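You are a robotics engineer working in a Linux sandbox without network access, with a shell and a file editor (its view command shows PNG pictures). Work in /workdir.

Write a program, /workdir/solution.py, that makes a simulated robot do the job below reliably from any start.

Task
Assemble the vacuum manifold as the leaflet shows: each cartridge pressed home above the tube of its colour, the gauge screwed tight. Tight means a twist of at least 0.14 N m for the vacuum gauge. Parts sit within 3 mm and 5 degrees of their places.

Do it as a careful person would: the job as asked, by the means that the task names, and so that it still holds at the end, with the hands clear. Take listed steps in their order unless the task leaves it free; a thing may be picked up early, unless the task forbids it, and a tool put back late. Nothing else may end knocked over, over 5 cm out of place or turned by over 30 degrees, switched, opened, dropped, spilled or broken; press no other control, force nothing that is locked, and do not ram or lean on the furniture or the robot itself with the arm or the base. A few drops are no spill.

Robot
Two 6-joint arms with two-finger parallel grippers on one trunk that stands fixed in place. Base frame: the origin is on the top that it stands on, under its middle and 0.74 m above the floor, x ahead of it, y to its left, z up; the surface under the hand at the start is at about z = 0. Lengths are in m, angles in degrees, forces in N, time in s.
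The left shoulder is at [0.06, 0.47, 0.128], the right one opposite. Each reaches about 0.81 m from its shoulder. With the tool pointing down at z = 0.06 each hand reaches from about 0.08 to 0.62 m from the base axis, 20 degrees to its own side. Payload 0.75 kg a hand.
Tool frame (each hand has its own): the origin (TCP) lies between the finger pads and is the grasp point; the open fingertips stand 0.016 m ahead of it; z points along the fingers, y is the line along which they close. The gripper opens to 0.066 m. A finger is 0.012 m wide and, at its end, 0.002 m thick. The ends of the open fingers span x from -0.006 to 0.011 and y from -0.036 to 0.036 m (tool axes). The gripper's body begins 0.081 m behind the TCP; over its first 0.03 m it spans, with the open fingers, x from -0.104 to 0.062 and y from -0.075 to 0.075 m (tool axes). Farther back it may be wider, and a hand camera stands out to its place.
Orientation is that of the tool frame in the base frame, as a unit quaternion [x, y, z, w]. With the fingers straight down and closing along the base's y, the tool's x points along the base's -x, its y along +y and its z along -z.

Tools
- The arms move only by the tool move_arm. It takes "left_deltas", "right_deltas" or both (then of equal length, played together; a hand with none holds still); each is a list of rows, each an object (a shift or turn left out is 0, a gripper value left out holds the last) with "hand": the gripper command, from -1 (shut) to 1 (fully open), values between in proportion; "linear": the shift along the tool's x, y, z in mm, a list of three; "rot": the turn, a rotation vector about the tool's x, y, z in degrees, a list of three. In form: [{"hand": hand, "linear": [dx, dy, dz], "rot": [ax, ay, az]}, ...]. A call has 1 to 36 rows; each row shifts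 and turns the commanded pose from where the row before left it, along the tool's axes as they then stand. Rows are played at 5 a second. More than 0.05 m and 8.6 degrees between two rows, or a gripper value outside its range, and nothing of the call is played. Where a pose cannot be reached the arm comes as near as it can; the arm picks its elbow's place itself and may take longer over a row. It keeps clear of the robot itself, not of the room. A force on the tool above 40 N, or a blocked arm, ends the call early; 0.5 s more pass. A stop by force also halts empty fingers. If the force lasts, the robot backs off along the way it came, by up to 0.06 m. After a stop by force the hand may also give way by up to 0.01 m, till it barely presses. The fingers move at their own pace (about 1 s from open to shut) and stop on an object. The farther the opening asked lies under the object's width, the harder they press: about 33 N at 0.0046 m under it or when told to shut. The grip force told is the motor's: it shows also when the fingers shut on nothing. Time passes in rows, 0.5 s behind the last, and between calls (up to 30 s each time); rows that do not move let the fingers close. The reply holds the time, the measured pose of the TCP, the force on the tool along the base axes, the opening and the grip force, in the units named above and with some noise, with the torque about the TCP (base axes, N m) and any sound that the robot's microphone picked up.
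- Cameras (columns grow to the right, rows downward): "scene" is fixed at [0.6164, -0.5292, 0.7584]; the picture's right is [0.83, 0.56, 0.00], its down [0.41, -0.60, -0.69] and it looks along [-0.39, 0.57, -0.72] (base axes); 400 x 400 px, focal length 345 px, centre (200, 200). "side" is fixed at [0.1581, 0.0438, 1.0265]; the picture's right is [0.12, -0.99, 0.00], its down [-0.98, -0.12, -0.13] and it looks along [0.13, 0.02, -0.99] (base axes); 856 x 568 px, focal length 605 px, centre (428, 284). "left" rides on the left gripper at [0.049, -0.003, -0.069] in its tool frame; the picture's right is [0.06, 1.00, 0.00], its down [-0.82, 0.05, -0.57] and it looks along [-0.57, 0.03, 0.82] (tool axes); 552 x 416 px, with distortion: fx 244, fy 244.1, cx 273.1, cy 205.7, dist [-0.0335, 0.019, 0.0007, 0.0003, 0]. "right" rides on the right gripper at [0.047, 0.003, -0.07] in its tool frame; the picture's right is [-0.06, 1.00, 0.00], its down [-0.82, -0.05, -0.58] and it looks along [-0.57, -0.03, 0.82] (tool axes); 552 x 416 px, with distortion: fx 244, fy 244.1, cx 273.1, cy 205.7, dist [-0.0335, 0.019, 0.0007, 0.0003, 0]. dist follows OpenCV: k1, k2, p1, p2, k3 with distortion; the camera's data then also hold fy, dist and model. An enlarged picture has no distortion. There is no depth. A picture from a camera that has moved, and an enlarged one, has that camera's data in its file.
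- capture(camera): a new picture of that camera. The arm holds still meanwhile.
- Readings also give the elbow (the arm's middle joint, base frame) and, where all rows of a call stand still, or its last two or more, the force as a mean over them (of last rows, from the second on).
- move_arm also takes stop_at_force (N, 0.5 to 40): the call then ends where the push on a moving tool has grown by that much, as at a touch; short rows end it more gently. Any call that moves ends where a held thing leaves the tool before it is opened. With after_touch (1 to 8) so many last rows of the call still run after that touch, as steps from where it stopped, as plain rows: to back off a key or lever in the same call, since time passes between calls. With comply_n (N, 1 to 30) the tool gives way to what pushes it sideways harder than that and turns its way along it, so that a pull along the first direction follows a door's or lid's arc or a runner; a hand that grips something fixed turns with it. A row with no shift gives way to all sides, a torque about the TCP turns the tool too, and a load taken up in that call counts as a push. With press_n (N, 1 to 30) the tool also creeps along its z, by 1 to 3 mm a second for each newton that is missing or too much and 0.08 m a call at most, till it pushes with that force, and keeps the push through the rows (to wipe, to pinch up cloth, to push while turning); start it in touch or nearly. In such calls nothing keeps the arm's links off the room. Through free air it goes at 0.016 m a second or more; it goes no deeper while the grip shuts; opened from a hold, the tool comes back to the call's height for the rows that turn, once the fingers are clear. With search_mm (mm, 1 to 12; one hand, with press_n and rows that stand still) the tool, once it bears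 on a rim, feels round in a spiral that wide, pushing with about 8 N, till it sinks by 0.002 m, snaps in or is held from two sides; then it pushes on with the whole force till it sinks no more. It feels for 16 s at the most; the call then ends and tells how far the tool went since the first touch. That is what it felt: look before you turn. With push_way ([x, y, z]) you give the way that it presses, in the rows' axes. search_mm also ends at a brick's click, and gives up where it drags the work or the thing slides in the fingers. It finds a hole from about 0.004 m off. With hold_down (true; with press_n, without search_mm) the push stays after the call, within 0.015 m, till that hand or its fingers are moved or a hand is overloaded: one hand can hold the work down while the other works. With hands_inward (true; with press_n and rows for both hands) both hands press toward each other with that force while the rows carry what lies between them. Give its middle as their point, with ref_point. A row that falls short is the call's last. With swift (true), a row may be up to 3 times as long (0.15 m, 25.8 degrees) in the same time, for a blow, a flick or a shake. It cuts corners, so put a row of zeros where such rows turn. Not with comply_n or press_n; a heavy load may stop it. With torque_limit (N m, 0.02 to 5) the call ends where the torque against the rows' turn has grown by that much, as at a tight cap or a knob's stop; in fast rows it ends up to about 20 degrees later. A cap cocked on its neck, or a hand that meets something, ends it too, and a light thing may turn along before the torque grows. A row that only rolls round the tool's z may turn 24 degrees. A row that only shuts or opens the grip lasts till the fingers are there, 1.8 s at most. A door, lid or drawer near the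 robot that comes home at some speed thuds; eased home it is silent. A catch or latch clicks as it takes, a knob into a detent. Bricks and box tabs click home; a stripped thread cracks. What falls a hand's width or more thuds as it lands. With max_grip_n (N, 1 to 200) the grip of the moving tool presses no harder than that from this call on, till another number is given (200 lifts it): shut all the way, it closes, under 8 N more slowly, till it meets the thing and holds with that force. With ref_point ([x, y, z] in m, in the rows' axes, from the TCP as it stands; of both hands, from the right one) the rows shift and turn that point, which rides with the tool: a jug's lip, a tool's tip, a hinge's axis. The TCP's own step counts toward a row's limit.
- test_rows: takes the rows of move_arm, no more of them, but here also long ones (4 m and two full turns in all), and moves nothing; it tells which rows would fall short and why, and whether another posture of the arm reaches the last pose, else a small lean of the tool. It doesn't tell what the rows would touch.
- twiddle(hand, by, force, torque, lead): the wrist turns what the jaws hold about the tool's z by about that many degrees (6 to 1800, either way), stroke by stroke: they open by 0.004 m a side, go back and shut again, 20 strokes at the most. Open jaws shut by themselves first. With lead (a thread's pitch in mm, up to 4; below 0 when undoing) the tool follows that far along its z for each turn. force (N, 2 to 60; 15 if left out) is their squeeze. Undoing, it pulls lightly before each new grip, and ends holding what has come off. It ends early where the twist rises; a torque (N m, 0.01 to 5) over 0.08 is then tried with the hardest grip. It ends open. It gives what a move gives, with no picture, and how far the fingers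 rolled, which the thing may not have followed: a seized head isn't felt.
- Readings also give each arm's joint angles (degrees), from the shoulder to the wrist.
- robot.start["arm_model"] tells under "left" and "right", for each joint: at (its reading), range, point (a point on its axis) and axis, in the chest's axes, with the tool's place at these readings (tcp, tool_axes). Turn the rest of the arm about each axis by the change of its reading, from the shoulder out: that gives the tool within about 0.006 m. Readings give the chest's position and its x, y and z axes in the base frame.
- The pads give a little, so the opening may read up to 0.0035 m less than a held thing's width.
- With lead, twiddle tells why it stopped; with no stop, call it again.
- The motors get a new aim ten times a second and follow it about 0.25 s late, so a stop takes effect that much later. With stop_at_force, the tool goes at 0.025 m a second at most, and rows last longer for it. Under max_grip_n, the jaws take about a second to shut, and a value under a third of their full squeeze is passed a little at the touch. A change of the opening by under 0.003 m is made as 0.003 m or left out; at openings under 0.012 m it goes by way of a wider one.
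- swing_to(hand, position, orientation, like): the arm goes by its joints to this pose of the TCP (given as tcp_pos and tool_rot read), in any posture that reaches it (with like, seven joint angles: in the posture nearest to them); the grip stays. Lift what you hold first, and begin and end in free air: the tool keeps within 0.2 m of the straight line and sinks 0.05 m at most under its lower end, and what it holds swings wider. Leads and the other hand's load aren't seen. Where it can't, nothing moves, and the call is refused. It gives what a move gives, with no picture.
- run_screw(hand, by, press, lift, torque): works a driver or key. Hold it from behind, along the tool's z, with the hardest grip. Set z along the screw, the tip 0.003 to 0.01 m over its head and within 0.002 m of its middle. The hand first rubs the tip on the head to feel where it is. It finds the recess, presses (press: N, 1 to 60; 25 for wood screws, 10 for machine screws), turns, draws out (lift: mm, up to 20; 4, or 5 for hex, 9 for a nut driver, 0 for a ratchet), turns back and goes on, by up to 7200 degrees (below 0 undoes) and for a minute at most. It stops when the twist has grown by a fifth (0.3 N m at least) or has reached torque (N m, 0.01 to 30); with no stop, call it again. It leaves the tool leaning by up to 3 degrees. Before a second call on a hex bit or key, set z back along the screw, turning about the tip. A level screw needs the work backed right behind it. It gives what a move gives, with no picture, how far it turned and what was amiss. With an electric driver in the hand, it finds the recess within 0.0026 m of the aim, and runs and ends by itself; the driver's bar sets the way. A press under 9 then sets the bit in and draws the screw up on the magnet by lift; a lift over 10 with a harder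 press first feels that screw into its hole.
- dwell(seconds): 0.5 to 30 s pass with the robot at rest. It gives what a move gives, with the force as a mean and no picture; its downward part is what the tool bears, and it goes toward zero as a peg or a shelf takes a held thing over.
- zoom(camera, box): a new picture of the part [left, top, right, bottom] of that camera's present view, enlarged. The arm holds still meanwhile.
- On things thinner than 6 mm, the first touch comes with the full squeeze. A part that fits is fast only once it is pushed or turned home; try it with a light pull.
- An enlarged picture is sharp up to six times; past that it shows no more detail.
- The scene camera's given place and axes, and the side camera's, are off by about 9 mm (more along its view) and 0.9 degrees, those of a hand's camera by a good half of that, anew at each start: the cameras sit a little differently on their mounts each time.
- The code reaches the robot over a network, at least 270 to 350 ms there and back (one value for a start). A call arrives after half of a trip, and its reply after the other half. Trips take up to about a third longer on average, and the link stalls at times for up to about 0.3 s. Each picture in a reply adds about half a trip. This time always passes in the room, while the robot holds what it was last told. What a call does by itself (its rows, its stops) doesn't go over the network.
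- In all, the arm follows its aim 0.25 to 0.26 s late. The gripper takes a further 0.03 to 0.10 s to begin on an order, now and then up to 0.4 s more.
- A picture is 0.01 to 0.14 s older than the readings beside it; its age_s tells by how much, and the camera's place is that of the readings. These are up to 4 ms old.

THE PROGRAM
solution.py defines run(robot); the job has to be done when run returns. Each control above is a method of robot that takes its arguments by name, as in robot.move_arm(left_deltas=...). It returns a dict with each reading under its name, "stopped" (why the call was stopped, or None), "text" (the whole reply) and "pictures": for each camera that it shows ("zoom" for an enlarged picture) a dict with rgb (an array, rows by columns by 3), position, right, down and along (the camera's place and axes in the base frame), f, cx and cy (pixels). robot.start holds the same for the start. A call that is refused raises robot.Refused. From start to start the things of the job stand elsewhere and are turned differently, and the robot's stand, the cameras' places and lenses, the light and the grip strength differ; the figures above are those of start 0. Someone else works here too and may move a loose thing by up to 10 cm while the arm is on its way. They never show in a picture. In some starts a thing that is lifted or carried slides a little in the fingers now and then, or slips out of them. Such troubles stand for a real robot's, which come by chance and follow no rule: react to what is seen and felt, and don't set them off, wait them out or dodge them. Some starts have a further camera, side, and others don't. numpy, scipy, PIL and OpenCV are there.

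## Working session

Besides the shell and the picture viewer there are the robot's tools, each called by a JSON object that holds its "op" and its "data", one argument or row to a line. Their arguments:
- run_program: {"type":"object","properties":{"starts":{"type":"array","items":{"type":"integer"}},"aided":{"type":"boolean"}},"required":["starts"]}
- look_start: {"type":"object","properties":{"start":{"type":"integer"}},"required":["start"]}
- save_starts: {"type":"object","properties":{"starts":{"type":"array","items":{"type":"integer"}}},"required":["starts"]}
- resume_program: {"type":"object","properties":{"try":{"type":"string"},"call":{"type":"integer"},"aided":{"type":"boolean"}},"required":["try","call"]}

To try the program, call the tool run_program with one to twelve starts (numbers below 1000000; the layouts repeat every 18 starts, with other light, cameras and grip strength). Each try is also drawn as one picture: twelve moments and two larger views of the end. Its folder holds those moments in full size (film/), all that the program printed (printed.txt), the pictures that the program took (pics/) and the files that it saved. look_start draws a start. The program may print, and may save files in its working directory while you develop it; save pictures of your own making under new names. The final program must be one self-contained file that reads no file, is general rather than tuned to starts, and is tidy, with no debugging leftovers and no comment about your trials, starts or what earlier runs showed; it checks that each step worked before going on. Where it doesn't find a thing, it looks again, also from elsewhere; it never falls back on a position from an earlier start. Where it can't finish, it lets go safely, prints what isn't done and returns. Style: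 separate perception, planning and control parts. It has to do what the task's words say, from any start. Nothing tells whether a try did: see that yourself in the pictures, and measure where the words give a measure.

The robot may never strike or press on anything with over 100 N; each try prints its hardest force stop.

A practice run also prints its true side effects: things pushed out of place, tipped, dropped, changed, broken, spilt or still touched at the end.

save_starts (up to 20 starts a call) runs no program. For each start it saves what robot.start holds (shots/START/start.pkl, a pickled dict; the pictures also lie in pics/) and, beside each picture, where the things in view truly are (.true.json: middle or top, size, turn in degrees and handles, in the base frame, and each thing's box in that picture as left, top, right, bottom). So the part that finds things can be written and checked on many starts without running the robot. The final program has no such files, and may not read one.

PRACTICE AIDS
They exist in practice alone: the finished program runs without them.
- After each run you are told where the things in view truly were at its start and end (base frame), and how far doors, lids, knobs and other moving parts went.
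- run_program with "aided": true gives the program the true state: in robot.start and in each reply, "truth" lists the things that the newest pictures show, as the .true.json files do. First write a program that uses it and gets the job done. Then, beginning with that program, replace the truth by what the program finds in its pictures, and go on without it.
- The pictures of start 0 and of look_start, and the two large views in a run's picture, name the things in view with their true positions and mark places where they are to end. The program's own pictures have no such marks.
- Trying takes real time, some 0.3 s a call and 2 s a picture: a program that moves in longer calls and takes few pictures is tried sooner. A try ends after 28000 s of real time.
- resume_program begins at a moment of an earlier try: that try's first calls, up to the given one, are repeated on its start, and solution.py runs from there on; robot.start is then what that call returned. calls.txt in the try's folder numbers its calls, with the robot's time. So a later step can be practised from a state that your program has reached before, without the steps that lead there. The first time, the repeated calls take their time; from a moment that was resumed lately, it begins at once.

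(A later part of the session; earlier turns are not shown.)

```bash
cd /workdir; cat src/j_handling.py src/k_job.py
```

```text
# =============================================================================
# Handling: taking a thing, putting it in its place, and screwing it in
# =============================================================================

IN_HAND, SLID_IN_HAND = spread_of((2, 0.4, 2), (0.8, 3, 0.8)), spread_of((7, 1, 7), (5, 12, 2))


class Handling:
    """One hand at work on one thing."""

    def __init__(self, scout, hand, thing):
        self.scout, self.world, self.body = scout, scout.world, scout.body
        self.hand, self.arm, self.thing = hand, scout.body.arms[hand], thing

    def look(self, close=True):
        return self.scout.look(self.hand, self.thing.family(), self.thing.solids() if close else None)

    def approach(self, access, blind=False):
        """Brings the open fingers to just before the thing. False if it does not show on the way."""
        thing, arm = self.thing, self.arm
        self.body.travel(self.hand, self.hand.kinematics.solve(access.tool(thing.pose(), STANDOFF)), access.opening)
        if not (self.look(close=False).seen or self.look().seen or blind):
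            return False
        arm.slide(access.tool(thing.pose(), 22 * MM))
        if not (self.look().seen or blind):
            arm.slide(access.tool(thing.pose(), STANDOFF))
            return False
        return True

    def reach(self, access):
        """Brings the open fingers round the thing. If it does not show, it is first looked at from elsewhere."""
        thing, arm, before = self.thing, self.arm, self.thing.pose()
        if not self.approach(access):
            self.scout.verify(thing.family()[0])
            if not thing.known() or apart(before, thing.pose())[0] > 8 * MM:
                raise Trouble(f"the {thing.name} is not where it was")
            self.approach(access, blind=True)
        arm.settle(access.tool(thing.pose(), 20 * MM), 1.6 * MM, 6 * MM)
        arm.slide(access.tool(thing.pose()), pace=0.2)
        arm.settle(access.tool(thing.pose()), 1.6 * MM, 1.8 * MM)
        if apart(self.hand.pose(), access.tool(thing.pose()))[0] > 4 * MM:
            self.give_up(access, f"the fingers did not get round the {thing.name}")

    def close(self, access, force=200):
        self.arm.grip(0, max_grip_n=force)
        if not -4 * MM < self.hand.gap - access.grasp.width < 2 * MM:
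            self.give_up(access, f"the fingers did not close on the {self.thing.name}")

    def leave(self, access):
        if self.arm.strain.any():
            self.arm.slide(self.hand.pose())
        self.arm.grip(access.opening)
        self.arm.back_off(access.way * STANDOFF)

    def give_up(self, access, reason):
        self.thing.failed_grips.append(access.tool(self.thing.pose()))
        self.leave(access)
        self.thing.loosen(spread_of(4, 3))
        self.scout.verify(self.thing)
        raise Trouble(reason)

    def note_hold(self, access):
        """The thing now rides with this hand. The pads have squared it up along the line on which they close."""
        planned = inverse(turn(EZ * access.spin) @ access.grasp.T)
        off = twist_of(inverse(self.hand.pose()) @ self.thing.pose() @ inverse(planned)) * [1, 0, 1, 0, 1, 0]
        self.thing.put(self.hand, step(off) @ planned, IN_HAND, pivot=PAD)
        self.thing.width = access.grasp.width

    def take(self, access):
        """Grips the thing and lifts it clear."""
        self.reach(access)
        self.close(access)
        lift = HOVER + lift_from(Site(self.thing.parent, self.thing.placement.local()))
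        self.note_hold(access)
        self.arm.back_off(EZ * (lift + 3 * MM))
        self.check_hold()

    def check_hold(self):
        """Sees how the thing sits in the fingers now. It may have slid, or swung about the pads."""
        thing, hand, eyes = self.thing, self.hand, self.scout.eyes
        thing.loosen(IN_HAND)
        held = pose(-PAD) @ thing.placement.local()
        swung = [(hand, Placement(pose(PAD) @ turn(EY * swing * DEG) @ held, SLID_IN_HAND, PAD))
                 for swing in sorted(range(-100, 101, 20), key=abs)]
        if not eyes.choose(eyes.shoot(hand, thing.solids()), thing, [(hand, thing.placement), swung[0]], eyes.GOOD_FIT):
            eyes.choose(eyes.shoot(hand), thing, swung)


class Receiving(Handling):
    """Takes a thing out of the other hand, which holds it from below."""

    def __init__(self, scout, thing, meeting):
        super().__init__(scout, meeting.taking.hand, thing)
        self.meeting, self.giver = meeting, Handling(scout, meeting.giving.hand, thing)

    def run(self):
        self.body.travel(self.giver.hand, self.meeting.postures[0])
        self.giver.check_hold()
        self.reach(self.meeting.taking)
        self.close(self.meeting.taking)
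        self.note_hold(self.meeting.taking)
        self.giver.leave(self.meeting.giving)
        self.check_hold()

    def approach(self, access, blind=False):
        """Only now does it show which end of the thing is which."""
        thing, eyes = self.thing, self.scout.eyes
        self.body.move(self.hand, self.hand.kinematics.solve(access.tool(thing.pose(), STANDOFF)), access.opening)
        places = [(thing.parent, Placement(thing.placement.local() @ turn(EZ * spin), IN_HAND, PAD))
                  for spin in (0, np.pi)]
        if not eyes.choose(eyes.shoot(self.hand), thing, places, eyes.GOOD_FIT):
            raise Trouble(f"the {thing.name} does not show in the other hand")
        access.spin = np.pi * (thing.placement is places[1][1])
        self.arm.slide(access.tool(thing.pose(), 22 * MM))
        self.look()
        return True

    def give_up(self, access, reason):
        self.leave(access)
        raise Trouble(reason)


class Placing(Handling):
    """Puts a held thing on a site. Where the hand's own camera cannot tell well enough how the two
    are lined up, the other hand watches from the side."""

    def __init__(self, scout, thing, site):
        super().__init__(scout, thing.parent, thing)
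        self.site, self.stop = site, Stop(self.world, thing, site, taking=False)
        self.landmarks = [] if site.parent is None else site.parent.family() + [
            other for other in self.world.things if other.known() and site.parent in other.family()[:-1]]
        self.watcher, self.viewpoints = None, []
        self.plan()

    def plan(self):
        self.held = self.thing.placement.local()
        self.access = self.stop.access(self.hand, Grasp(inverse(self.held), self.thing.width))

    def tool(self, height, aim=(0, 0, 0)):
        seat = self.site.pose() @ pose(aim) @ turn(EZ * self.access.spin)
        return shifted(seat @ inverse(self.thing.placement.local()), EZ * height)

    def height(self):
        return self.thing.pose()[2, 3] - self.site.pose()[2, 3]

    def run(self):
        if self.access is None:
            raise Trouble(f"the {self.thing.name} cannot be put in its place as it is held")
        self.hover()
        if self.site.parent:
            self.insert()
        if self.site.snaps:
            self.press()
        else:
            self.lower()
        self.release()

    def hover(self):
        """Carries the thing to above its site, and makes sure that the site is still there."""
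        self.body.travel(self.hand, self.hand.kinematics.solve(self.tool(self.stop.lift + 6 * MM)))
        self.keep_plan()
        seen = self.scout.look(self.hand, self.landmarks).seen
        while self.landmarks and not seen.intersection(self.landmarks):
            if len(self.viewpoints) == 3:
                self.landmarks[0].lose()
                raise Trouble(f"the {self.landmarks[0].name} is not where it was")
            seen = self.watch()

    def has_shifted(self):
        held, middle = self.thing.placement.local(), pose(self.thing.middle)
        slid, turned = apart(self.held @ middle, held @ middle)
        if self.thing.is_round:
            turned = angle_between(self.held[:3, 2], held[:3, 2])
        return slid > 3 * MM or turned > 4 * DEG

    def keep_plan(self):
        """Looks at the hold, and plans anew if it has changed."""
        self.check_hold()
        if self.has_shifted():
            self.arm.back_off(EZ * max(self.stop.lift + 0.015 - self.height(), 0.005))
            self.plan()
            if self.access is None:
                raise Trouble(f"the {self.thing.name} has shifted in the fingers")
            self.body.move(self.hand, self.hand.kinematics.solve(self.tool(self.stop.lift + 6 * MM)))

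    def scene(self):
        """The thing where it is, and where it will enter."""
        if self.site.parent and not self.thing.is_round:
            return self.thing.solids() + self.site.parent.solids()
        return self.thing.solids() + self.thing.shape.placed(shifted(self.site.pose(), EZ * (self.site.depth - 0.015)))

    def watch(self):
        """Takes the other hand to a new view from the side. Gives the things that it sees."""
        watcher, kinematics = self.world.other(self.hand), self.hand.kinematics
        postures = [kinematics.solve(T) for T in (self.tool(0), shifted(self.tool(0), self.access.way * STANDOFF))]
        room = Room(self.world, watcher, self.body.obstacles(watcher),
                    beside=[self.hand.joints()] + [q for q in postures if q is not None])
        own = apply(self.hand.pose(), self.hand.mount.T[:3, 3])
        hidden_by = self.world.solids(*self.landmarks[:1])
        distances, slant = ((0.2, 0.4), 55 * DEG) if self.thing.is_round else ((0.25, 0.45), 45 * DEG)
        _, posture = viewpoint(room, self.scene(), hidden_by, distances, slant, [own, *self.viewpoints], self.scout.rng)
        self.body.move(watcher, posture, FULL_GAP)
        self.watcher = watcher
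        self.viewpoints.append(apply(watcher.pose(), watcher.mount.T[:3, 3]))
        return self.scout.look(watcher, [*self.landmarks, self.thing]).seen

    def observe(self):
        """Looks closely with each camera at hand. True if the thing itself was seen."""
        cameras = [self.hand, self.watcher] if self.watcher else [self.hand]
        things = [*self.landmarks, self.thing]
        return any([self.thing in self.scout.look(camera, things, self.scene()).seen for camera in cameras])

    def doubt(self):
        """How uncertain it is where the thing's foot is over its site, at the worst end."""
        covariance = self.world.expect(self.site.parent.chain(), self.thing.chain())[1]
        swing = 0 if self.thing.is_round else covariance[5, 5] * self.thing.shape.halves.max() ** 2
        return np.sqrt(eigvalsh(covariance[:2, :2])[-1] + swing)

    def insert(self):
        """Tries the mouth lightly until the thing is in it, aiming a little elsewhere after each miss."""
        above, misses = self.site.depth + 7 * MM, []
        while len(misses) < 10:
            aim = next_aim([inverse(self.site.pose()) @ follow(chain)[0] for chain in misses])
            self.line_up(above, aim, views=min(len(misses) // 2 + bool(misses or self.site.snaps), 4))
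            self.arm.heard = ""
            self.go_down(max(self.site.depth - 11 * MM, self.access.height), aim)
            self.thing.loosen(IN_HAND)
            if not self.observe():
                self.check_hold()
            if self.is_in():
                return
            misses.append(self.thing.chain())
            self.arm.back_off(EZ * (above + self.thing.slope() - self.height()))
            self.keep_plan()
        raise Trouble(f"the {self.thing.name} does not go in")

    def line_up(self, height, aim, views):
        """Holds the thing over its site, with at least so many side views, and more while in doubt."""
        if self.height() > height + 15 * MM:
            self.arm.settle(self.tool(self.height()), 2 * MM, 5 * MM)
        self.arm.slide(self.tool(height, aim))
        seen = self.observe()
        while len(self.viewpoints) < max(views, 3 * (not seen), int(min(self.doubt() / (0.42 * MM), 2))):
            self.watch()
            seen |= self.observe()
        if not seen:
            raise Trouble(f"the {self.thing.name} does not show in the fingers")
        self.arm.settle(self.tool(height - 2 * MM, aim), 1.1 * MM, 4 * MM)

    def is_in(self):
        return self.height() + self.thing.slope() < 0.98 * self.site.depth - 2 * MM or "snap" in self.arm.heard

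    def go_down(self, height, aim=(0, 0, 0)):
        """Lowers the thing to a height; to its seat, till it bears on it."""
        self.arm.slide(self.tool(height, aim), pace=0.2, strain=0)
        if height == 0:
            self.arm.slide(self.tool(0, aim), strain=self.arm.strain_for(-3 * EZ, self.site.pose()[:3, 3]))

    def lower(self):
        """Lowers the thing in stages to where it is let go, unless it is held up on the way."""
        way = self.height() - self.access.height
        for height in self.access.height + np.arange(np.ceil((way - 4 * MM) / 0.03))[::-1] * 0.028:
            self.go_down(height)
            if self.height() > height + 11 * MM:
                self.arm.back_off(EZ * (self.stop.lift - self.height()))
                raise Trouble(f"the {self.thing.name} is held up on its way down")

    def press(self):
        """Pushes straight down along the thing, ever harder, until it snaps home."""
        for force in (6, 10, 14, 18, 22, 26):
            if "snap" in self.arm.heard:
                break
            self.arm.slide(self.tool(0), strain=self.arm.strain_for(-EZ * force, self.site.pose()[:3, 3]))
            self.thing.loosen(IN_HAND)
            self.observe()

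    def release(self):
        """Lets go, backs away and sees where the thing has come to rest."""
        thing, site = self.thing, self.site
        if self.arm.strain.any():
            self.arm.slide(self.tool(self.height()) if site.snaps else self.hand.pose())
        spread = spread_of((2, 2, 3), 2.5) if site.parent else spread_of((4, 4, 0.5), (2, 2, 8))
        thing.put(site.parent, site.local @ turn(EZ * self.access.spin), spread)
        self.leave(self.access)
        if not self.observe():
            self.scout.verify(thing)


class Screwing(Handling):
    """Screws an upright thing in, stroke by stroke, until the twist says that it is tight."""

    PITCH = 1.35 * MM

    def __init__(self, scout, thing, stroke):
        super().__init__(scout, stroke.access.hand, thing)
        self.stroke, self.access = stroke, stroke.access

    def run(self):
        self.reach(self.access)
        turned, tight, snug = 0.0, False, False
        while not tight and turned < 5 * 2 * np.pi:
            self.close(self.access, 200 if snug else 20)
            start = self.hand.pose()
            if snug:
                tight, snug = self.tighten(), False
            else:
                snug = not self.turn(self.stroke.angle, 1.0, torque_limit=0.1)
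            angle = abs(rotation_vector(self.hand.pose()[:3, :3] @ start[:3, :3].T)[2])
            turned += max(angle, 20 * DEG)
            self.arm.grip(self.access.opening, max_grip_n=200)
            sunk = shifted(self.thing.placement.local(), -EZ * self.PITCH * angle / (2 * np.pi))
            self.thing.put(self.thing.parent, sunk, spread_of((0.3, 0.3, 0.6), 0.6))
            if not tight:
                self.turn(-angle, 1.0)
                self.look()
                self.arm.settle(self.access.tool(self.thing.pose()), 1.6 * MM, 2.5 * MM)
        self.leave(self.access)
        self.thing.family()[0].loosen(NUDGED)
        self.look(close=False)
        self.look()
        return tight

    def turn(self, angle, pace, **limits):
        path = self.stroke.path(angle, sink=max(angle, 0) * self.PITCH / (2 * np.pi))
        if path is None:
            self.give_up(self.access, "the stroke is out of reach")
        return self.arm.follow(path, pace, **limits)

    def tighten(self):
        """Turns on bit by bit while the seal gives way. True if the twist has been well above what counts as tight."""
        firm = 0
        for _ in range(14):
            self.turn(2 * DEG, 0.4)
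            twist = self.arm.reply[self.hand.name + "_ft_torque"][2]
            firm += twist > 0.19
            if twist > 0.38 and firm > 1 or firm == 8:
                return True
        return False


# =============================================================================
# The job, in the leaflet's order: rack, tubes, lid, gauge, cartridges
# =============================================================================

COLOUR_NAMES = {RED: "red", YELLOW: "yellow", BLUE: "blue"}


def lying(radius, middle, slope=0.0):
    """A round thing on its side: its axis rises by the slope and is `radius` high at `middle` (mm)."""
    return pose((0, 0, radius * MM), rotation(EY * (90 - slope) * DEG)) @ pose((0, 0, -middle * MM))


def rolled(height, roll):
    return pose((0, 0, height * MM), rotation(EX * roll * DEG))


def at(x, y, z):
    return pose(np.array([x, y, z]) * MM)


# The ways in which a thing can come to rest on the table, the usual one first.
RACK_RESTS = [np.eye(4), rolled(21.5, 90), rolled(21.5, -90), at(0, 0, 72.1) @ turn(EY * -162.1 * DEG)]
LID_RESTS = [np.eye(4), rolled(31.6, 180), rolled(31, 147), rolled(31, -147), rolled(29, 90), rolled(29, -90)]
GAUGE_RESTS = [lying(3.8, 0, 40), lying(21, 28), lying(0, 38, -90)]


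class Job:
    ATTEMPTS = 10

    def __init__(self, robot):
        self.tank, self.stand = Thing("tank", TANK), Thing("stand", STAND)
        self.rack = Thing("rack", RACK, RACK_RESTS, RACK_GRASPS)
        self.lid = Thing("lid", LID, LID_RESTS, LID_GRASPS)
        self.leaflet = Thing("leaflet", LEAFLET, exactness=0.1)
        self.gauge = Thing("gauge", GAUGE, GAUGE_RESTS, GAUGE_GRASPS, is_round=True)
        self.tubes = {colour: Thing(name + " tube", tube_shape(colour), [lying(8, 50)], TUBE_GRASPS, is_round=True)
                      for colour, name in COLOUR_NAMES.items()}
        self.cartridges = {colour: Thing(name + " cartridge", cartridge_shape(colour), [lying(9, 36, 2.6)],
                                         CARTRIDGE_GRASPS, is_round=True) for colour, name in COLOUR_NAMES.items()}
        self.sites = {
            self.rack: Site(self.tank, at(0, 0, 14.3), depth=92 * MM, fall=6 * MM),
            **{self.tubes[c]: Site(self.rack, at(x, 0, 5), depth=41 * MM, fall=24 * MM) for c, x in PLACES.items()},
            self.lid: Site(self.tank, at(0, 0, 100), depth=6 * MM),
            self.gauge: Site(self.lid, at(SOCKET_X, 0, 26), depth=6 * MM),
            **{self.cartridges[c]: Site(self.lid, at(x, 0, 21.5), depth=9.6 * MM, snaps=True)
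               for c, x in PLACES.items()}}
        self.screwed_in = Site(self.lid, at(SOCKET_X, 0, 22))
        self.stand_sites, self.done = {}, []
        self.world = World([Hand(name, robot.start) for name in ("left", "right")], [
            self.lid, self.stand, self.rack, self.tank, *self.cartridges.values(), self.gauge, *self.tubes.values(),
            self.leaflet])
        self.body = Body(robot, self.world)
        self.scout = Scout(Eyes(robot, self.world), self.body)

    def survey(self):
        shots = self.scout.survey([self.lid, self.stand, self.rack, self.tank],
                                  [self.leaflet, *self.cartridges.values()])
        for thing in (self.stand, self.tank, self.rack, self.lid):
            self.locate(thing)
        self.read_stand(shots)

    def read_stand(self, shots):
        """Puts the gauge and the tubes on the stand, the tubes in the order that the pictures support best."""
        slots = [Site(self.stand, at(x, y, 4), depth=28 * MM, fall=10 * MM) for x, y in STAND_SLOTS]
        bands = [tube_shape(RED)[1:2].placed(slot.pose()) for slot in slots]
        seen = [[self.scout.eyes.hues(shot, band, self.world.solids()) for shot in shots] for band in bands]
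        order = max(itertools.permutations(PLACES),
                    key=lambda order: sum(hues[colour] for colour, row in zip(order, seen) for hues in row))
        self.stand_sites = {self.tubes[colour]: slot for colour, slot in zip(order, slots)}
        self.stand_sites[self.gauge] = Site(self.stand, at(75, 0, 21), depth=11 * MM)
        for thing, site in self.stand_sites.items():
            thing.put(self.stand, site.local, spread_of(1.2, 1.5))

    def locate(self, thing):
        """Searches for whatever is lost of a thing and of what it rests on."""
        for member in thing.family():
            if member.placement is None:
                sites = [sites[member] for sites in (self.stand_sites, self.sites) if member in sites]
                self.scout.find(member, sites)

    def relays(self, thing):
        if thing in self.stand_sites and self.stand.known():
            yield self.stand_sites[thing]
        yield from free_sites(self.world, thing, self.scout.rng)

    def put_aside(self, thing):
        for site in itertools.islice(self.relays(thing), 300):
            placing = Placing(self.scout, thing, site)
            if placing.access and placing.access.cost < 2:
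                return placing.run()
        raise Trouble(f"there is no place to put the {thing.name} down")

    def bring(self, thing):
        """Works on a thing until it is seen to sit in its place."""
        site, troubles = self.sites[thing], []
        while len(troubles) < self.ATTEMPTS:
            try:
                self.locate(site.parent)
                self.locate(thing)
                if site.holds(thing):
                    return
                self.transfer(thing, site)
                if not site.holds(thing):
                    troubles.append(f"the {thing.name} does not sit in its place")
            except Trouble as trouble:
                troubles.append(str(trouble))
        raise Trouble(troubles[-1])

    def transfer(self, thing, site):
        goal = site
        if not isinstance(thing.parent, Hand):
            plan = plan_transfer(self.world, thing, site, self.relays(thing), self.scout.rng)
            if plan is None:
                self.scout.verify(thing)
                self.scout.verify(self.tank)
                raise Trouble(f"no hand can bring the {thing.name} to its place")
            _, access, goal = plan
            Handling(self.scout, access.hand, thing).take(access)
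        try:
            if isinstance(goal, Meeting):
                Receiving(self.scout, thing, goal).run()
                goal = site
            Placing(self.scout, thing, goal).run()
        except Trouble:
            if isinstance(thing.parent, Hand) and self.tank.known():
                self.put_aside(thing)
            raise

    def screw_in_gauge(self):
        reason = "the gauge does not get tight"
        for _ in range(3):
            try:
                self.locate(self.gauge)
                if self.gauge.parent is not self.lid:
                    self.bring(self.gauge)
                stroke = plan_stroke(self.world, self.gauge)
                if stroke and Screwing(self.scout, self.gauge, stroke).run() and self.screwed_in.holds(self.gauge):
                    return
            except Trouble as trouble:
                reason = str(trouble)
        raise Trouble(reason)

    def assemble(self):
        self.survey()
        for thing in self.sites:
            self.bring(thing)
            if thing is self.gauge:
                self.screw_in_gauge()
            self.done.append(thing)
        self.check_cartridges()

    def check_cartridges(self):
        """A last look, for a cartridge may have been disturbed while its neighbour went in."""
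        self.scout.inspect(list(self.cartridges.values()))
        loose = [thing for thing in self.cartridges.values() if not self.sites[thing].holds(thing)]
        self.done = [thing for thing in self.done if thing not in loose]
        for thing in loose:
            self.bring(thing)
            self.done.append(thing)

    def withdraw(self):
        """Puts down whatever is held and takes both hands away."""
        for hand in self.world.hands * 3:
            with contextlib.suppress(Trouble):
                if self.world.held_by(hand):
                    self.put_aside(self.world.held_by(hand))
        for hand in self.world.hands * 2:
            with contextlib.suppress(Trouble):
                self.body.park(hand)


def run(robot):
    job = Job(robot)
    try:
        job.assemble()
        print("The manifold is assembled.")
    except (Trouble, robot.Refused, np.linalg.LinAlgError) as reason:
        left = ", ".join(thing.name for thing in job.sites if thing not in job.done)
        print(f"Stopped: {reason}. Not done: {left or 'the last check'}.")
    finally:
        job.withdraw()
```

```bash
cd /workdir; cat src/d_world.py; cat dev/harness.py; cat dev/p1.py; cat dev/drops.py; cat runs/045_start113/printed.txt | tail -40
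```

```text
# =============================================================================
# Perception, part 2: one estimate of the arms' errors and of all things' places
#
# Whatever is seen hangs on a chain of links from the table, and so does each camera. The
# links' unknowns are fitted to all sightings at once, so every picture also calibrates its arm.
# =============================================================================

def spread_of(shift, angle):
    """Six spreads from a shift in mm and an angle in degrees, each one number or three."""
    return np.r_[np.broadcast_to(shift, 3) * MM, np.broadcast_to(angle, 3) * DEG]


class Unknown:
    """Numbers that are fitted to the pictures, each expected near zero within its spread."""

    def __init__(self, spread):
        self.spread = np.asarray(spread, float)
        self.value = np.zeros(len(self.spread))


class Placement(Unknown):
    """A pose in a parent's frame that may be off along the parent's axes and about a pivot."""

    def __init__(self, T, spread, pivot=None):
        super().__init__(spread)
        self.T, self.pivot = T, T[:3, 3] if pivot is None else pivot

    def local(self):
        R = rotation(self.value[3:])
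        return pose(self.pivot + self.value[:3] + R @ (self.T[:3, 3] - self.pivot), R @ self.T[:3, :3])

    def extend(self, parent, slopes):
        slopes[self] = slope = np.zeros((6, 6))
        slope[:3, :3] = slope[3:, 3:] = parent[:3, :3]
        slope[:3, 3:] = crossing(apply(parent, self.pivot + self.value[:3])) @ parent[:3, :3]
        return parent @ self.local()


class Posture:
    """A hand's arm at one reading of its joints."""

    def __init__(self, hand, reading):
        self.hand, self.reading, self.terms = hand, reading, hand.error_terms(reading)

    def joints(self):
        return self.reading + self.terms @ self.hand.errors.value

    def extend(self, parent, slopes):
        T, axes, points = self.hand.kinematics.chain(self.joints())
        slopes[self.hand.errors] = np.hstack([np.cross(points, axes), axes]).T @ self.terms
        return T


def follow(chain):
    """The pose at a chain's end, and how each unknown moves it (as a twist about the origin)."""
    T, slopes = np.eye(4), {}
    for link in chain:
        T = link.extend(T, slopes)
    return T, slopes


def relate(viewer, target):
    """A target's pose in a viewer's frame, and how each unknown twists it in its own frame."""
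    (A, viewer_slopes), (B, slopes) = viewer, target
    into = np.kron(np.eye(2), B[:3, :3].T)
    into[:3, 3:] = -B[:3, :3].T @ crossing(B[:3, 3])
    return inverse(A) @ B, {unknown: into @ (slopes.get(unknown, 0) - viewer_slopes.get(unknown, 0))
                            for unknown in {**slopes, **viewer_slopes}}


class Hand:
    """What is known of one arm and its hand: the joints' errors, the camera's mount, the present state.
    What the joints' errors leave unexplained is a wobble that holds only near the present posture."""

    def __init__(self, name, start):
        self.name = name
        self.kinematics = Kinematics(start["arm_model"][name], np.array(start["chest position"]))
        self.errors = Unknown(np.array([1.5, 0.8, 0.8, 3, 2, 2.2, 0.06, 0.06, 0.6, 0.4]) * DEG)
        self.mount = Placement(inverse(tool_pose(start, name)) @ camera_pose(start["pictures"][name]),
                               spread_of((4, 4, 6), 0.35))
        self.lens = View(start["pictures"][name])
        for hull in finger_hulls(FULL_GAP, 2 * MM):
            self.lens.cover(apply(inverse(self.mount.T), hull))
        self.table_rgb = None
        self.gap = start[name + "_finger_gap"]
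        self.posture = Posture(self, self.kinematics.solve(tool_pose(start, name)))
        self.wobbles, self.wobbled_at = (), None

    def read(self, T):
        """Takes in a reading of the tool's pose. An arm that waits creeps a little."""
        distance, angle = apart(self.kinematics.forward(self.posture.reading), T)
        if distance > 0.2 * MM or angle > 0.12 * DEG:
            reading = self.kinematics.solve(T)
            if reading is None:
                raise Trouble(f"the {self.name} arm is overstretched")
            self.posture = Posture(self, reading)

    def error_terms(self, reading):
        """How the errors turn the joints: an offset for each, and some give under the arm's weight."""
        return np.hstack([np.eye(6), np.diag(self.kinematics.gravity(reading))[:, 1:5]])

    def reading_for(self, joints):
        return joints - self.error_terms(joints) @ self.errors.value

    def add_wobble(self):
        if self.wobbled_at is not self.posture:
            self.wobbles += (Placement(np.eye(4), spread_of(0.3, 0.08) if self.wobbles else spread_of(0.7, 0.2)),)
            self.wobbled_at = self.posture

    def wobble(self):
        return follow(self.wobbles)[0]

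    def chain(self):
        return self.posture, *self.wobbles

    def joints(self):
        return self.posture.joints()

    def pose(self):
        return self.kinematics.forward(self.joints()) @ self.wobble()

    def spheres(self, q):
        T, _, joints = self.kinematics.chain(q)
        return np.vstack([arm_spheres(joints), placed_spheres(T, hand_spheres(round(self.gap, 3)))])


def tool_pose(reply, name):
    return pose(reply[name + "_tcp_pos"], Rotation.from_quat(reply[name + "_tool_rot"]).as_matrix())


def camera_pose(picture):
    axes = np.column_stack([picture["right"], picture["down"], picture["along"]])
    return pose(picture["position"], Rotation.from_matrix(axes).as_matrix())


class Thing:
    """A thing of the job. Its parent is the table (None), another thing or a hand."""

    def __init__(self, name, shape, rests=(np.eye(4),), grasps=(), is_round=False, exactness=1.0):
        self.name, self.shape, self.rests, self.grasps = name, shape, rests, grasps
        self.is_round, self.exactness = is_round, exactness
        self.middle = (shape.corners().min(0) + shape.corners().max(0)) / 2
        self.parent = self.placement = self.width = self.last_pose = None
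        self.failed_grips = []

    def known(self):
        return self.placement is not None and (not isinstance(self.parent, Thing) or self.parent.known())

    def chain(self):
        return (*(self.parent.chain() if self.parent else ()), self.placement)

    def pose(self):
        return (self.parent.pose() if self.parent else np.eye(4)) @ self.placement.local()

    def solids(self):
        return self.shape.placed(self.pose())

    def slope(self):
        """How much higher the highest corner of the foot is than its middle."""
        return 0 if self.is_round else np.abs(self.pose()[2, :2]) @ self.shape.halves.max(0)[:2]

    def rides_on(self, other):
        return self is other or isinstance(self.parent, Thing) and self.parent.rides_on(other)

    def put(self, parent, local, spread, pivot=None):
        self.parent = parent
        self.placement = Placement(local, spread, apply(local, self.middle) if pivot is None else pivot)

    def lose(self):
        self.last_pose, self.parent, self.placement = self.pose(), None, None

    def loosen(self, spread):
        """Allows for the thing having shifted since it was last seen."""
        self.put(self.parent, self.placement.local(), spread, PAD if isinstance(self.parent, Hand) else None)

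    def family(self):
        """The things that this one rests on, from the table up, and itself."""
        return [*(self.parent.family() if isinstance(self.parent, Thing) else ()), self]


class Sighting:
    """A fit between two chains. No fit is trusted beyond what the shapes' sizes are good for."""

    def __init__(self, camera, target, fit, exactness=1.0):
        self.camera, self.target, self.T, self.quality = camera, target, fit.T, fit.quality
        inexact = np.diag(spread_of(0.15, 0.1) ** 2) + np.outer(fit.ranging, fit.ranging) * (0.12 * MM) ** 2
        soften = np.linalg.inv(np.eye(6) + fit.information @ inexact / exactness ** 2)
        self.information = soften @ fit.information
        self.middle = np.linalg.solve(self.information + np.diag(spread_of(50, 50) ** -2), soften @ fit.pull)

    def miss(self, T):
        return twist_of(inverse(self.T) @ T) - self.middle


class World:
    """The things, the hands and the fit over all sightings. The newest sightings are weighed anew
    at every step; older ones are folded into fixed normal equations."""

    RECENT = 50

    def __init__(self, hands, things):
        self.hands, self.things = hands, things
        self.sightings, self.columns, self.factor = [], {}, None
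        self.normal, self.pull = np.zeros((0, 0)), np.zeros(0)

    def solids(self, *left_out):
        """The table and all on it, but for these things, what rides on them and what is held."""
        return joined([TABLE_TOP, POLE] + [
            thing.solids() for thing in self.things
            if thing.known() and thing.parent not in self.hands and not any(map(thing.rides_on, left_out))])

    def other(self, hand):
        return self.hands[hand is self.hands[0]]

    def held_by(self, hand):
        return next((thing for thing in self.things if thing.parent is hand and thing.known()), None)

    def expect(self, camera, target):
        """The pose of one chain's end as seen from another's, and its covariance."""
        T, slopes = relate(follow(camera), follow(target))
        covariance = np.diag(spread_of(0.05, 0.02) ** 2)
        fitted = np.zeros((6, len(self.pull)))
        for unknown, slope in slopes.items():
            slope = slope * unknown.spread
            if unknown in self.columns:
                fitted[:, self.columns[unknown]] = slope
            else:
                covariance += slope @ slope.T
        return T, covariance + (fitted @ cho_solve(self.factor, fitted.T, check_finite=False) if self.factor else 0)

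    def surprise(self, sighting):
        """How many spreads a sighting lies from what was expected."""
        T, covariance = self.expect(sighting.camera, sighting.target)
        miss, information = sighting.miss(T), sighting.information
        return np.sqrt(abs(miss @ np.linalg.solve(np.eye(6) + information @ covariance, information @ miss)))

    def add(self, sighting):
        for unknown in {**follow(sighting.camera)[1], **follow(sighting.target)[1]}:
            if unknown not in self.columns:
                size, count = len(self.pull), len(unknown.value)
                self.columns[unknown] = np.arange(size, size + count)
                self.normal, self.pull = np.pad(self.normal, (0, count)), np.pad(self.pull, (0, count))
                self.normal[size:, size:] = np.eye(count)
        self.sightings.append(sighting)
        if len(self.sightings) > self.RECENT:
            self.enter([self.sightings.pop(0)], self.normal, self.pull)
        for attempt in range(5):
            if self.improve(trusted=sighting if attempt == 0 else None) < 1 * DEG:
                break

    def enter(self, sightings, normal, pull, trusted=None):
        """Adds sightings to normal equations, in units of the spreads; those that disagree lose weight."""
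        ends = functools.cache(follow)
        for sighting in sightings:
            T, slopes = relate(ends(sighting.camera), ends(sighting.target))
            slope = np.hstack([slope * unknown.spread for unknown, slope in slopes.items()])
            columns = np.concatenate([self.columns[unknown] for unknown in slopes])
            miss = sighting.miss(T)
            weight = 1 if sighting is trusted else 1 / (1 + miss @ sighting.information @ miss / 16)
            weighted = weight * slope.T @ sighting.information
            normal[np.ix_(columns, columns)] += weighted @ slope
            pull[columns] += weighted @ (sum(slope @ unknown.value for unknown, slope in slopes.items()) - miss)

    def improve(self, trusted):
        """One Gauss-Newton step. Gives the largest change."""
        normal, pull = self.normal.copy(), self.pull.copy()
        self.enter(self.sightings, normal, pull, trusted)
        self.factor = cho_factor(normal, overwrite_a=True, check_finite=False)
        values, largest = cho_solve(self.factor, pull, check_finite=False), 0
        for unknown, columns in self.columns.items():
            value = values[columns] * unknown.spread
            unknown.value, largest = value, max(largest, np.abs(value - unknown.value).max())
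        return largest
import pickle, time, traceback, io, zlib, base64
np.set_printoptions(precision=1,suppress=True,linewidth=190)
class Recorder:
    def __init__(self, robot):
        self._r=robot; self.start=robot.start; self.Refused=robot.Refused; self.log=[]; self.notes=[]; self.last=robot.start; self.truth={}
    def __getattr__(self, name):
        def f(**kw):
            r=getattr(self._r,name)(**kw); self.last=r if 'time_s' in r else self.last
            c=dict(r); c['pictures']={k:dict(p,rgb=cv2.imencode('.png',p['rgb'])[1]) for k,p in (r.get('pictures') or {}).items()}
            self.log.append((name,kw,c)); self.truth.update({t['name']:t for t in r.get('truth') or []})
            if r.get('stopped'): say('   STOPPED:',str(r['stopped'])[:110])
            if r.get('heard'): say('   HEARD',r['heard'])
            return r
        return f
    def save(self):
        pickle.dump(dict(start=self.start,log=self.log,notes=self.notes),open('log.pkl','wb'))
        open('notes.txt','w').write('\n'.join(SAID)+'\n')
SAID=[]; REC=[]; QUIET=[True]
def say(*a):
    SAID.append('%3d '%(len(REC[0].log) if REC else 0)+' '.join(str(x) for x in a))
def mmdeg(T):
    t=twist_of(T); return '%s %s'%(t[:3]/MM,t[3:]/DEG)
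def wrapm(cls,name,after=None,before=None):
    orig=getattr(cls,name)
    def f(self,*a,**k):
        b=before(self,*a,**k) if before else None
        r=orig(self,*a,**k)
        if after: after(self,r,b,*a,**k)
        return r
    setattr(cls,name,f)
def _trouble(self,*a): Exception.__init__(self,*a); say('TROUBLE',*a)
Trouble.__init__=_trouble
wrapm(Arm,'follow',before=lambda s,*a,**k:s.hand.posture.reading,
      after=lambda s,ok,q0,path,*a,**k:s.robot.notes.append(('move',s.hand.name,q0,s.hand.reading_for(path[-1]),s.hand.posture.reading,s.lead.copy(),ok,s.strain.copy(),len(s.robot.log))))
def _slid(s,ok,b,T,*a,**k):
    n=s.hand.name; say('  slide %.0f: off'%(b/MM),(s.hand.pose()[:3,3]-T[:3,3])/MM,'%.1f°'%(apart(s.hand.pose(),T)[1]/DEG),'F',np.array(s.reply[n+'_contact_force']))
wrapm(Arm,'slide',before=lambda s,T,*a,**k:apart(s.hand.pose(),T)[0],after=_slid)
wrapm(Arm,'grip',after=lambda s,r,b,gap,**k:say('  grip %.0f -> %.1f'%(gap/MM,s.hand.gap/MM),s.reply[s.hand.name+'_grip_force']))
wrapm(Screwing,'turn',before=lambda s,*a,**k:s.hand.pose(),after=lambda s,r,b,angle,*a,**k:say('  turn %.0f: %.0f'%(angle/DEG,apart(b,s.hand.pose())[1]/DEG),'tq',s.arm.reply[s.hand.name+'_ft_torque'],tru('gauge'),tru('tank')))
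_fit=fit_shape; LASTFIT=[None]
def fit_shape(*a,**k):
    LASTFIT[0]=_fit(*a,**k); return LASTFIT[0]
def _tracked(s,ok,b,shot,thing,*a):
    if QUIET[0] or b is None: return
    T=s.world.expect(shot.camera,thing.chain())[0]; f=LASTFIT[0]; R=shot.pose()[:3,:3]
    if ok: say('  %s see'%shot.hand.name[0],thing.name,'q%.2f n%d'%(f.quality,f.count),'moved',R@(apply(T,thing.middle)-apply(b,thing.middle))/MM,R@b[:3,:3]@twist_of(inverse(b)@T)[3:]/DEG)
    elif f: say('  %s MISS'%shot.hand.name[0],thing.name,'q%.2f n%d'%(f.quality,f.count))
def _pretrack(s,shot,thing,*a):
    LASTFIT[0]=None
    return s.world.expect(shot.camera,thing.chain())[0] if thing.known() and thing not in shot.seen else None
wrapm(Eyes,'track',before=_pretrack,after=_tracked)
wrapm(Eyes,'discover',after=lambda s,ok,b,shot,thing,rests,*a:QUIET[0] or say('  discover',thing.name,ok,mmdeg(thing.pose()) if ok else ''))
wrapm(Eyes,'choose',before=lambda s,shot,thing,places,*a:thing.placement and thing.placement.local(),
      after=lambda s,ok,b,shot,thing,places,*a:say('  choose',thing.name,ok and [p[1] for p in places].index(thing.placement),'slid '+mmdeg(inverse(b)@thing.placement.local()) if ok and b is not None else '',tru(thing.name)))
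PENDING=[]
def overlay():
    while PENDING:
        eyes,shot,n,poses,balls=PENDING.pop()
        im=cv2.resize(shot.view.rgb,None,fx=2,fy=2,interpolation=cv2.INTER_CUBIC); k=2
        m=cv2.resize(shot.view.clear,None,fx=2,fy=2,interpolation=cv2.INTER_NEAREST); im[cv2.Canny(m*255,50,100)>0]=(255,128,0)
        for th in eyes.world.things if not QUIET[0] else ():
            if th.known():
                T,_=eyes.world.expect(shot.camera,th.chain())
                o=eyes.outliner(shot.view,th,th.pose())(T)
                if len(o):
                    P=apply(T,o.points); px=shot.view.project(P)[P[:,2]>0]
                    for p in px[shot.view.shows(px)]: cv2.circle(im,tuple((((p+.5)*k-.5)*16).astype(int).tolist()),18,(0,255,255) if th in shot.seen else (255,0,255),-1,cv2.LINE_AA,4)
        cv2.putText(im,'%d %s'%(n,shot.hand.name[0]),(5,30),0,1,(255,255,0),2); cv2.imwrite('v%03d.jpg'%n,im[:,:,::-1],[1,85])
        eyes.robot.notes.append(('shot',n,shot.hand.name,shot.pose(),{th.name:th.pose() for th in eyes.world.things if th.known()},[t.name for t in shot.seen],shot.hand.table_rgb,shot.hand.gap,shot.hand.mount.local(),np.zeros((0,4)),np.packbits(shot.view.clear)))
wrapm(Eyes,'shoot',before=lambda *a,**k:overlay(),after=lambda s,shot,b,*a,**k:PENDING.append((s,shot,len(s.robot.log),0,0)))
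wrapm(Arm,'call',before=lambda *a,**k:overlay())
def tru(name):
    for n,t in REC[0].truth.items():
        if all(w in n for w in name.split()): return '%s z%s yaw%s tilt%s'%(t['centre'],t['foot_top_z'],t['yaw'],t['tilt'])
    return ''
def now(): return 't=%.0f'%REC[0].last.get('time_s',0)
def lean(a): return 'lean %.0f'%(np.arcsin(np.clip(a.grasp.T[2,0],-1,1))/DEG if a.grasp.T[2,2]<=0 else np.sign(a.grasp.T[2,0])*180-np.arcsin(a.grasp.T[2,0])/DEG)
wrapm(Handling,'take',before=lambda s,a,**k:say('TAKE',s.hand.name,s.thing.name,now(),lean(a),'open %.0f cost %.1f'%(a.opening/MM,a.cost)))
wrapm(Placing,'run',before=lambda s:s.access and say('PUT',s.thing.name,'on',s.site.parent and s.site.parent.name,now(),'h %.0f open %.0f cost %.1f'%(s.access.height/MM,s.access.opening/MM,s.access.cost)),
      after=lambda s,r,b:say('PLACED',s.thing.name,off(s) if s.thing.known() else 'LOST',tru(s.thing.name)))
def off(s):
    T=inverse(s.site.pose())@s.thing.pose(); R=s.site.pose()[:3,:3]
    return '%s tilt %s'%(R@T[:3,3]/MM,(R@T[:3,2])[:2]/DEG)
wrapm(Placing,'observe',after=lambda s,r,b:s.site.parent and say('  foot',off(s),'doubt %.2f'%(s.doubt()/MM),tru(s.thing.name)))
wrapm(Placing,'is_in',after=lambda s,r,b:say('  IN' if r else '  NOT IN','%.1f + %.1f'%(s.height()/MM,s.thing.slope()/MM)))
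wrapm(Placing,'watch',before=lambda s:say('  WATCH'))
wrapm(Screwing,'run',before=lambda s:say('SCREW',s.hand.name,now(),lean(s.access),'stroke %.0f'%(s.stroke.angle/DEG)),after=lambda s,r,b:say('SCREWED',r,mmdeg(s.thing.placement.local()),tru('gauge'),tru('tank')))
wrapm(Scout,'find',before=lambda s,t,*a:say('FIND',t.name,now()))
wrapm(Scout,'verify',before=lambda s,t,*a,**k:say('VERIFY',t.name,now()))
def save_state(job,name):
    overlay()
    for h in job.world.hands: h.lens.rgb=h.lens.soft=h.lens.tones=None
    class P(pickle.Pickler):
        def persistent_id(self,o): return 'ROBOT' if o is REC[0] else o.__name__ if isinstance(o,type) and globals().get(o.__name__) is o else None
    for a in job.body.arms.values(): a.reply=None
    with open('state_%s.pkl'%name,'wb') as f: P(f).dump(job)
    say('STATE',name)
def load_state(text,robot):
    class U(pickle.Unpickler):
        def persistent_load(self,n): return robot if n=='ROBOT' else globals()[n]
    job=U(io.BytesIO(zlib.decompress(base64.b85decode(text)))).load(); QUIET[0]=False
    global Hand
    for h in job.world.hands:
        if h.lens.clear is None: h.lens=Hand(h.name,dict(robot.start,arm_model=ARM)).lens if 0 else h.lens; h.lens.clear=np.ones(h.lens.size[::-1],np.uint8)
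    H=Hand; Hand=lambda n,s:job.world.hands[n=='right']; fresh=Job(robot); Hand=H
    for a,b in zip(job.world.things,fresh.world.things):
        for k,v in vars(b).items():
            if k in ('shape','grasps','rests') or not hasattr(a,k): setattr(a,k,v)
    for a,b in zip(job.sites.values(),fresh.sites.values()): vars(a).update({k:v for k,v in vars(b).items() if k!='parent'})
    for a,b in [(job,fresh),(job.body,fresh.body),(job.scout,fresh.scout),(job.scout.eyes,fresh.scout.eyes),*zip(job.body.arms.values(),fresh.body.arms.values())]:
        for k,v in vars(b).items():
            if not hasattr(a,k): setattr(a,k,v)
    for h,a in job.body.arms.items() if robot.start.get('time_s') else ():
        T=tool_pose(robot.start,h.name); h.gap=robot.start[h.name+'_finger_gap']
        if apart(h.kinematics.forward(h.posture.reading),T)[0]>5*MM: h.read(T); h.wobbles=(); a.rested_at=h.posture.reading; a.lead,a.strain,a.scatter=np.zeros((3,6))
    return job
_rows=Arm.rows
def _droprows(s,rows,**k):
    load=s.world.held_by(s.hand); D=globals().get('DROP',{})
    if load and load.name in D and len(rows)>14 and s.hand.pose()[2,3]<0.25:
        i=int(D.pop(load.name)*(len(rows)-8)); rows=[dict(r) for r in rows]; rows=rows[:i+3]+[{'hand':-1}]*5; rows[i]['hand']=grip_value(load.width+0.010); say('PROVOKED DROP',load.name)
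    return _rows(s,rows,**k)
Arm.rows=_droprows
wrapm(Job,'survey',after=lambda s,*a,**k:(overlay(),QUIET.__setitem__(0,False),save_state(s,'survey')))
wrapm(Job,'bring',after=lambda s,r,b,th:save_state(s,th.name.replace(' ','_')))
wrapm(Job,'screw_in_gauge',after=lambda s,r,b:save_state(s,'tight'))
wrapm(Receiving,'run',before=lambda s:say('RECEIVE',s.hand.name,now(),lean(s.meeting.taking),[ (q/DEG).round() for q in s.meeting.postures[::2]]),after=lambda s,r,b:say('RECEIVED',tru(s.thing.name)))
_run=run
def run(robot):
    rec=Recorder(robot); REC.append(rec)
    try:
        if 'experiment' in globals(): experiment(load_state(STATE,rec))
        elif 'STATE' in globals():
            job=load_state(STATE,rec)
            if 'prepare' in globals(): prepare(job)
            try:
                for th in list(job.sites)[len(job.done):]:
                    if th is not job.gauge or not job.screwed_in.holds(th):
                        job.bring(th)
                        if th is job.gauge: job.screw_in_gauge()
                    job.done.append(th)
            except Trouble as t: print(t)
            job.withdraw()
        else: _run(rec)
    except Exception: say(traceback.format_exc()); print(traceback.format_exc()[-400:])
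    overlay(); say('END',now()); rec.save()
def prepare(job):
    th=next(t for t in job.world.things if t.name==LOSE)
    hand=job.world.hands[HAND]
    th.lose(); th.last_pose=shifted(th.last_pose,np.r_[hand.pose()[:2,3]-th.last_pose[:2,3],0])
    for t in list(job.sites)[len(job.done)+2:]: del job.sites[t]
_run1=run
FAKE={}
def _fake(job_thing,name,rng=np.random.default_rng(5)):
    if name in FAKE:
        root=job_thing.family()[0]; a=FAKE.pop(name); say('FAKE MOVE',root.name)
        root.put(None,shifted(root.pose(),0.08*np.array([np.cos(a),np.sin(a),0])),spread_of(0.5,0.2))
wrapm(Job,'transfer',before=lambda s,th,site:(_fake(site.parent,'put '+th.name),th.parent is s.stand and _fake(th,'take '+th.name)))
def run(robot):
    global DROP
    rng=np.random.default_rng(int(abs(robot.start['left_tcp_pos'][0])*1e4)+SEED)
    c=['red','yellow','blue']
    names=['rack',c[rng.integers(3)]+' tube',c[rng.integers(3)]+' cartridge',('lid','gauge')[rng.integers(2)]]
    DROP={n:rng.uniform(0,FAR) for n in names}
    if globals().get('FAKES'): FAKE[['put rack','put yellow tube','put lid','take blue tube','take gauge','put red cartridge'][rng.integers(6)]]=rng.uniform(0,6.28)
    print({k:round(v,2) for k,v in DROP.items()},list(FAKE))
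    _run1(robot)
Stopped: no hand can bring the rack to its place. Not done: rack, red tube, yellow tube, blue tube, lid, gauge, red cartridge, yellow cartridge, blue cartridge.
```

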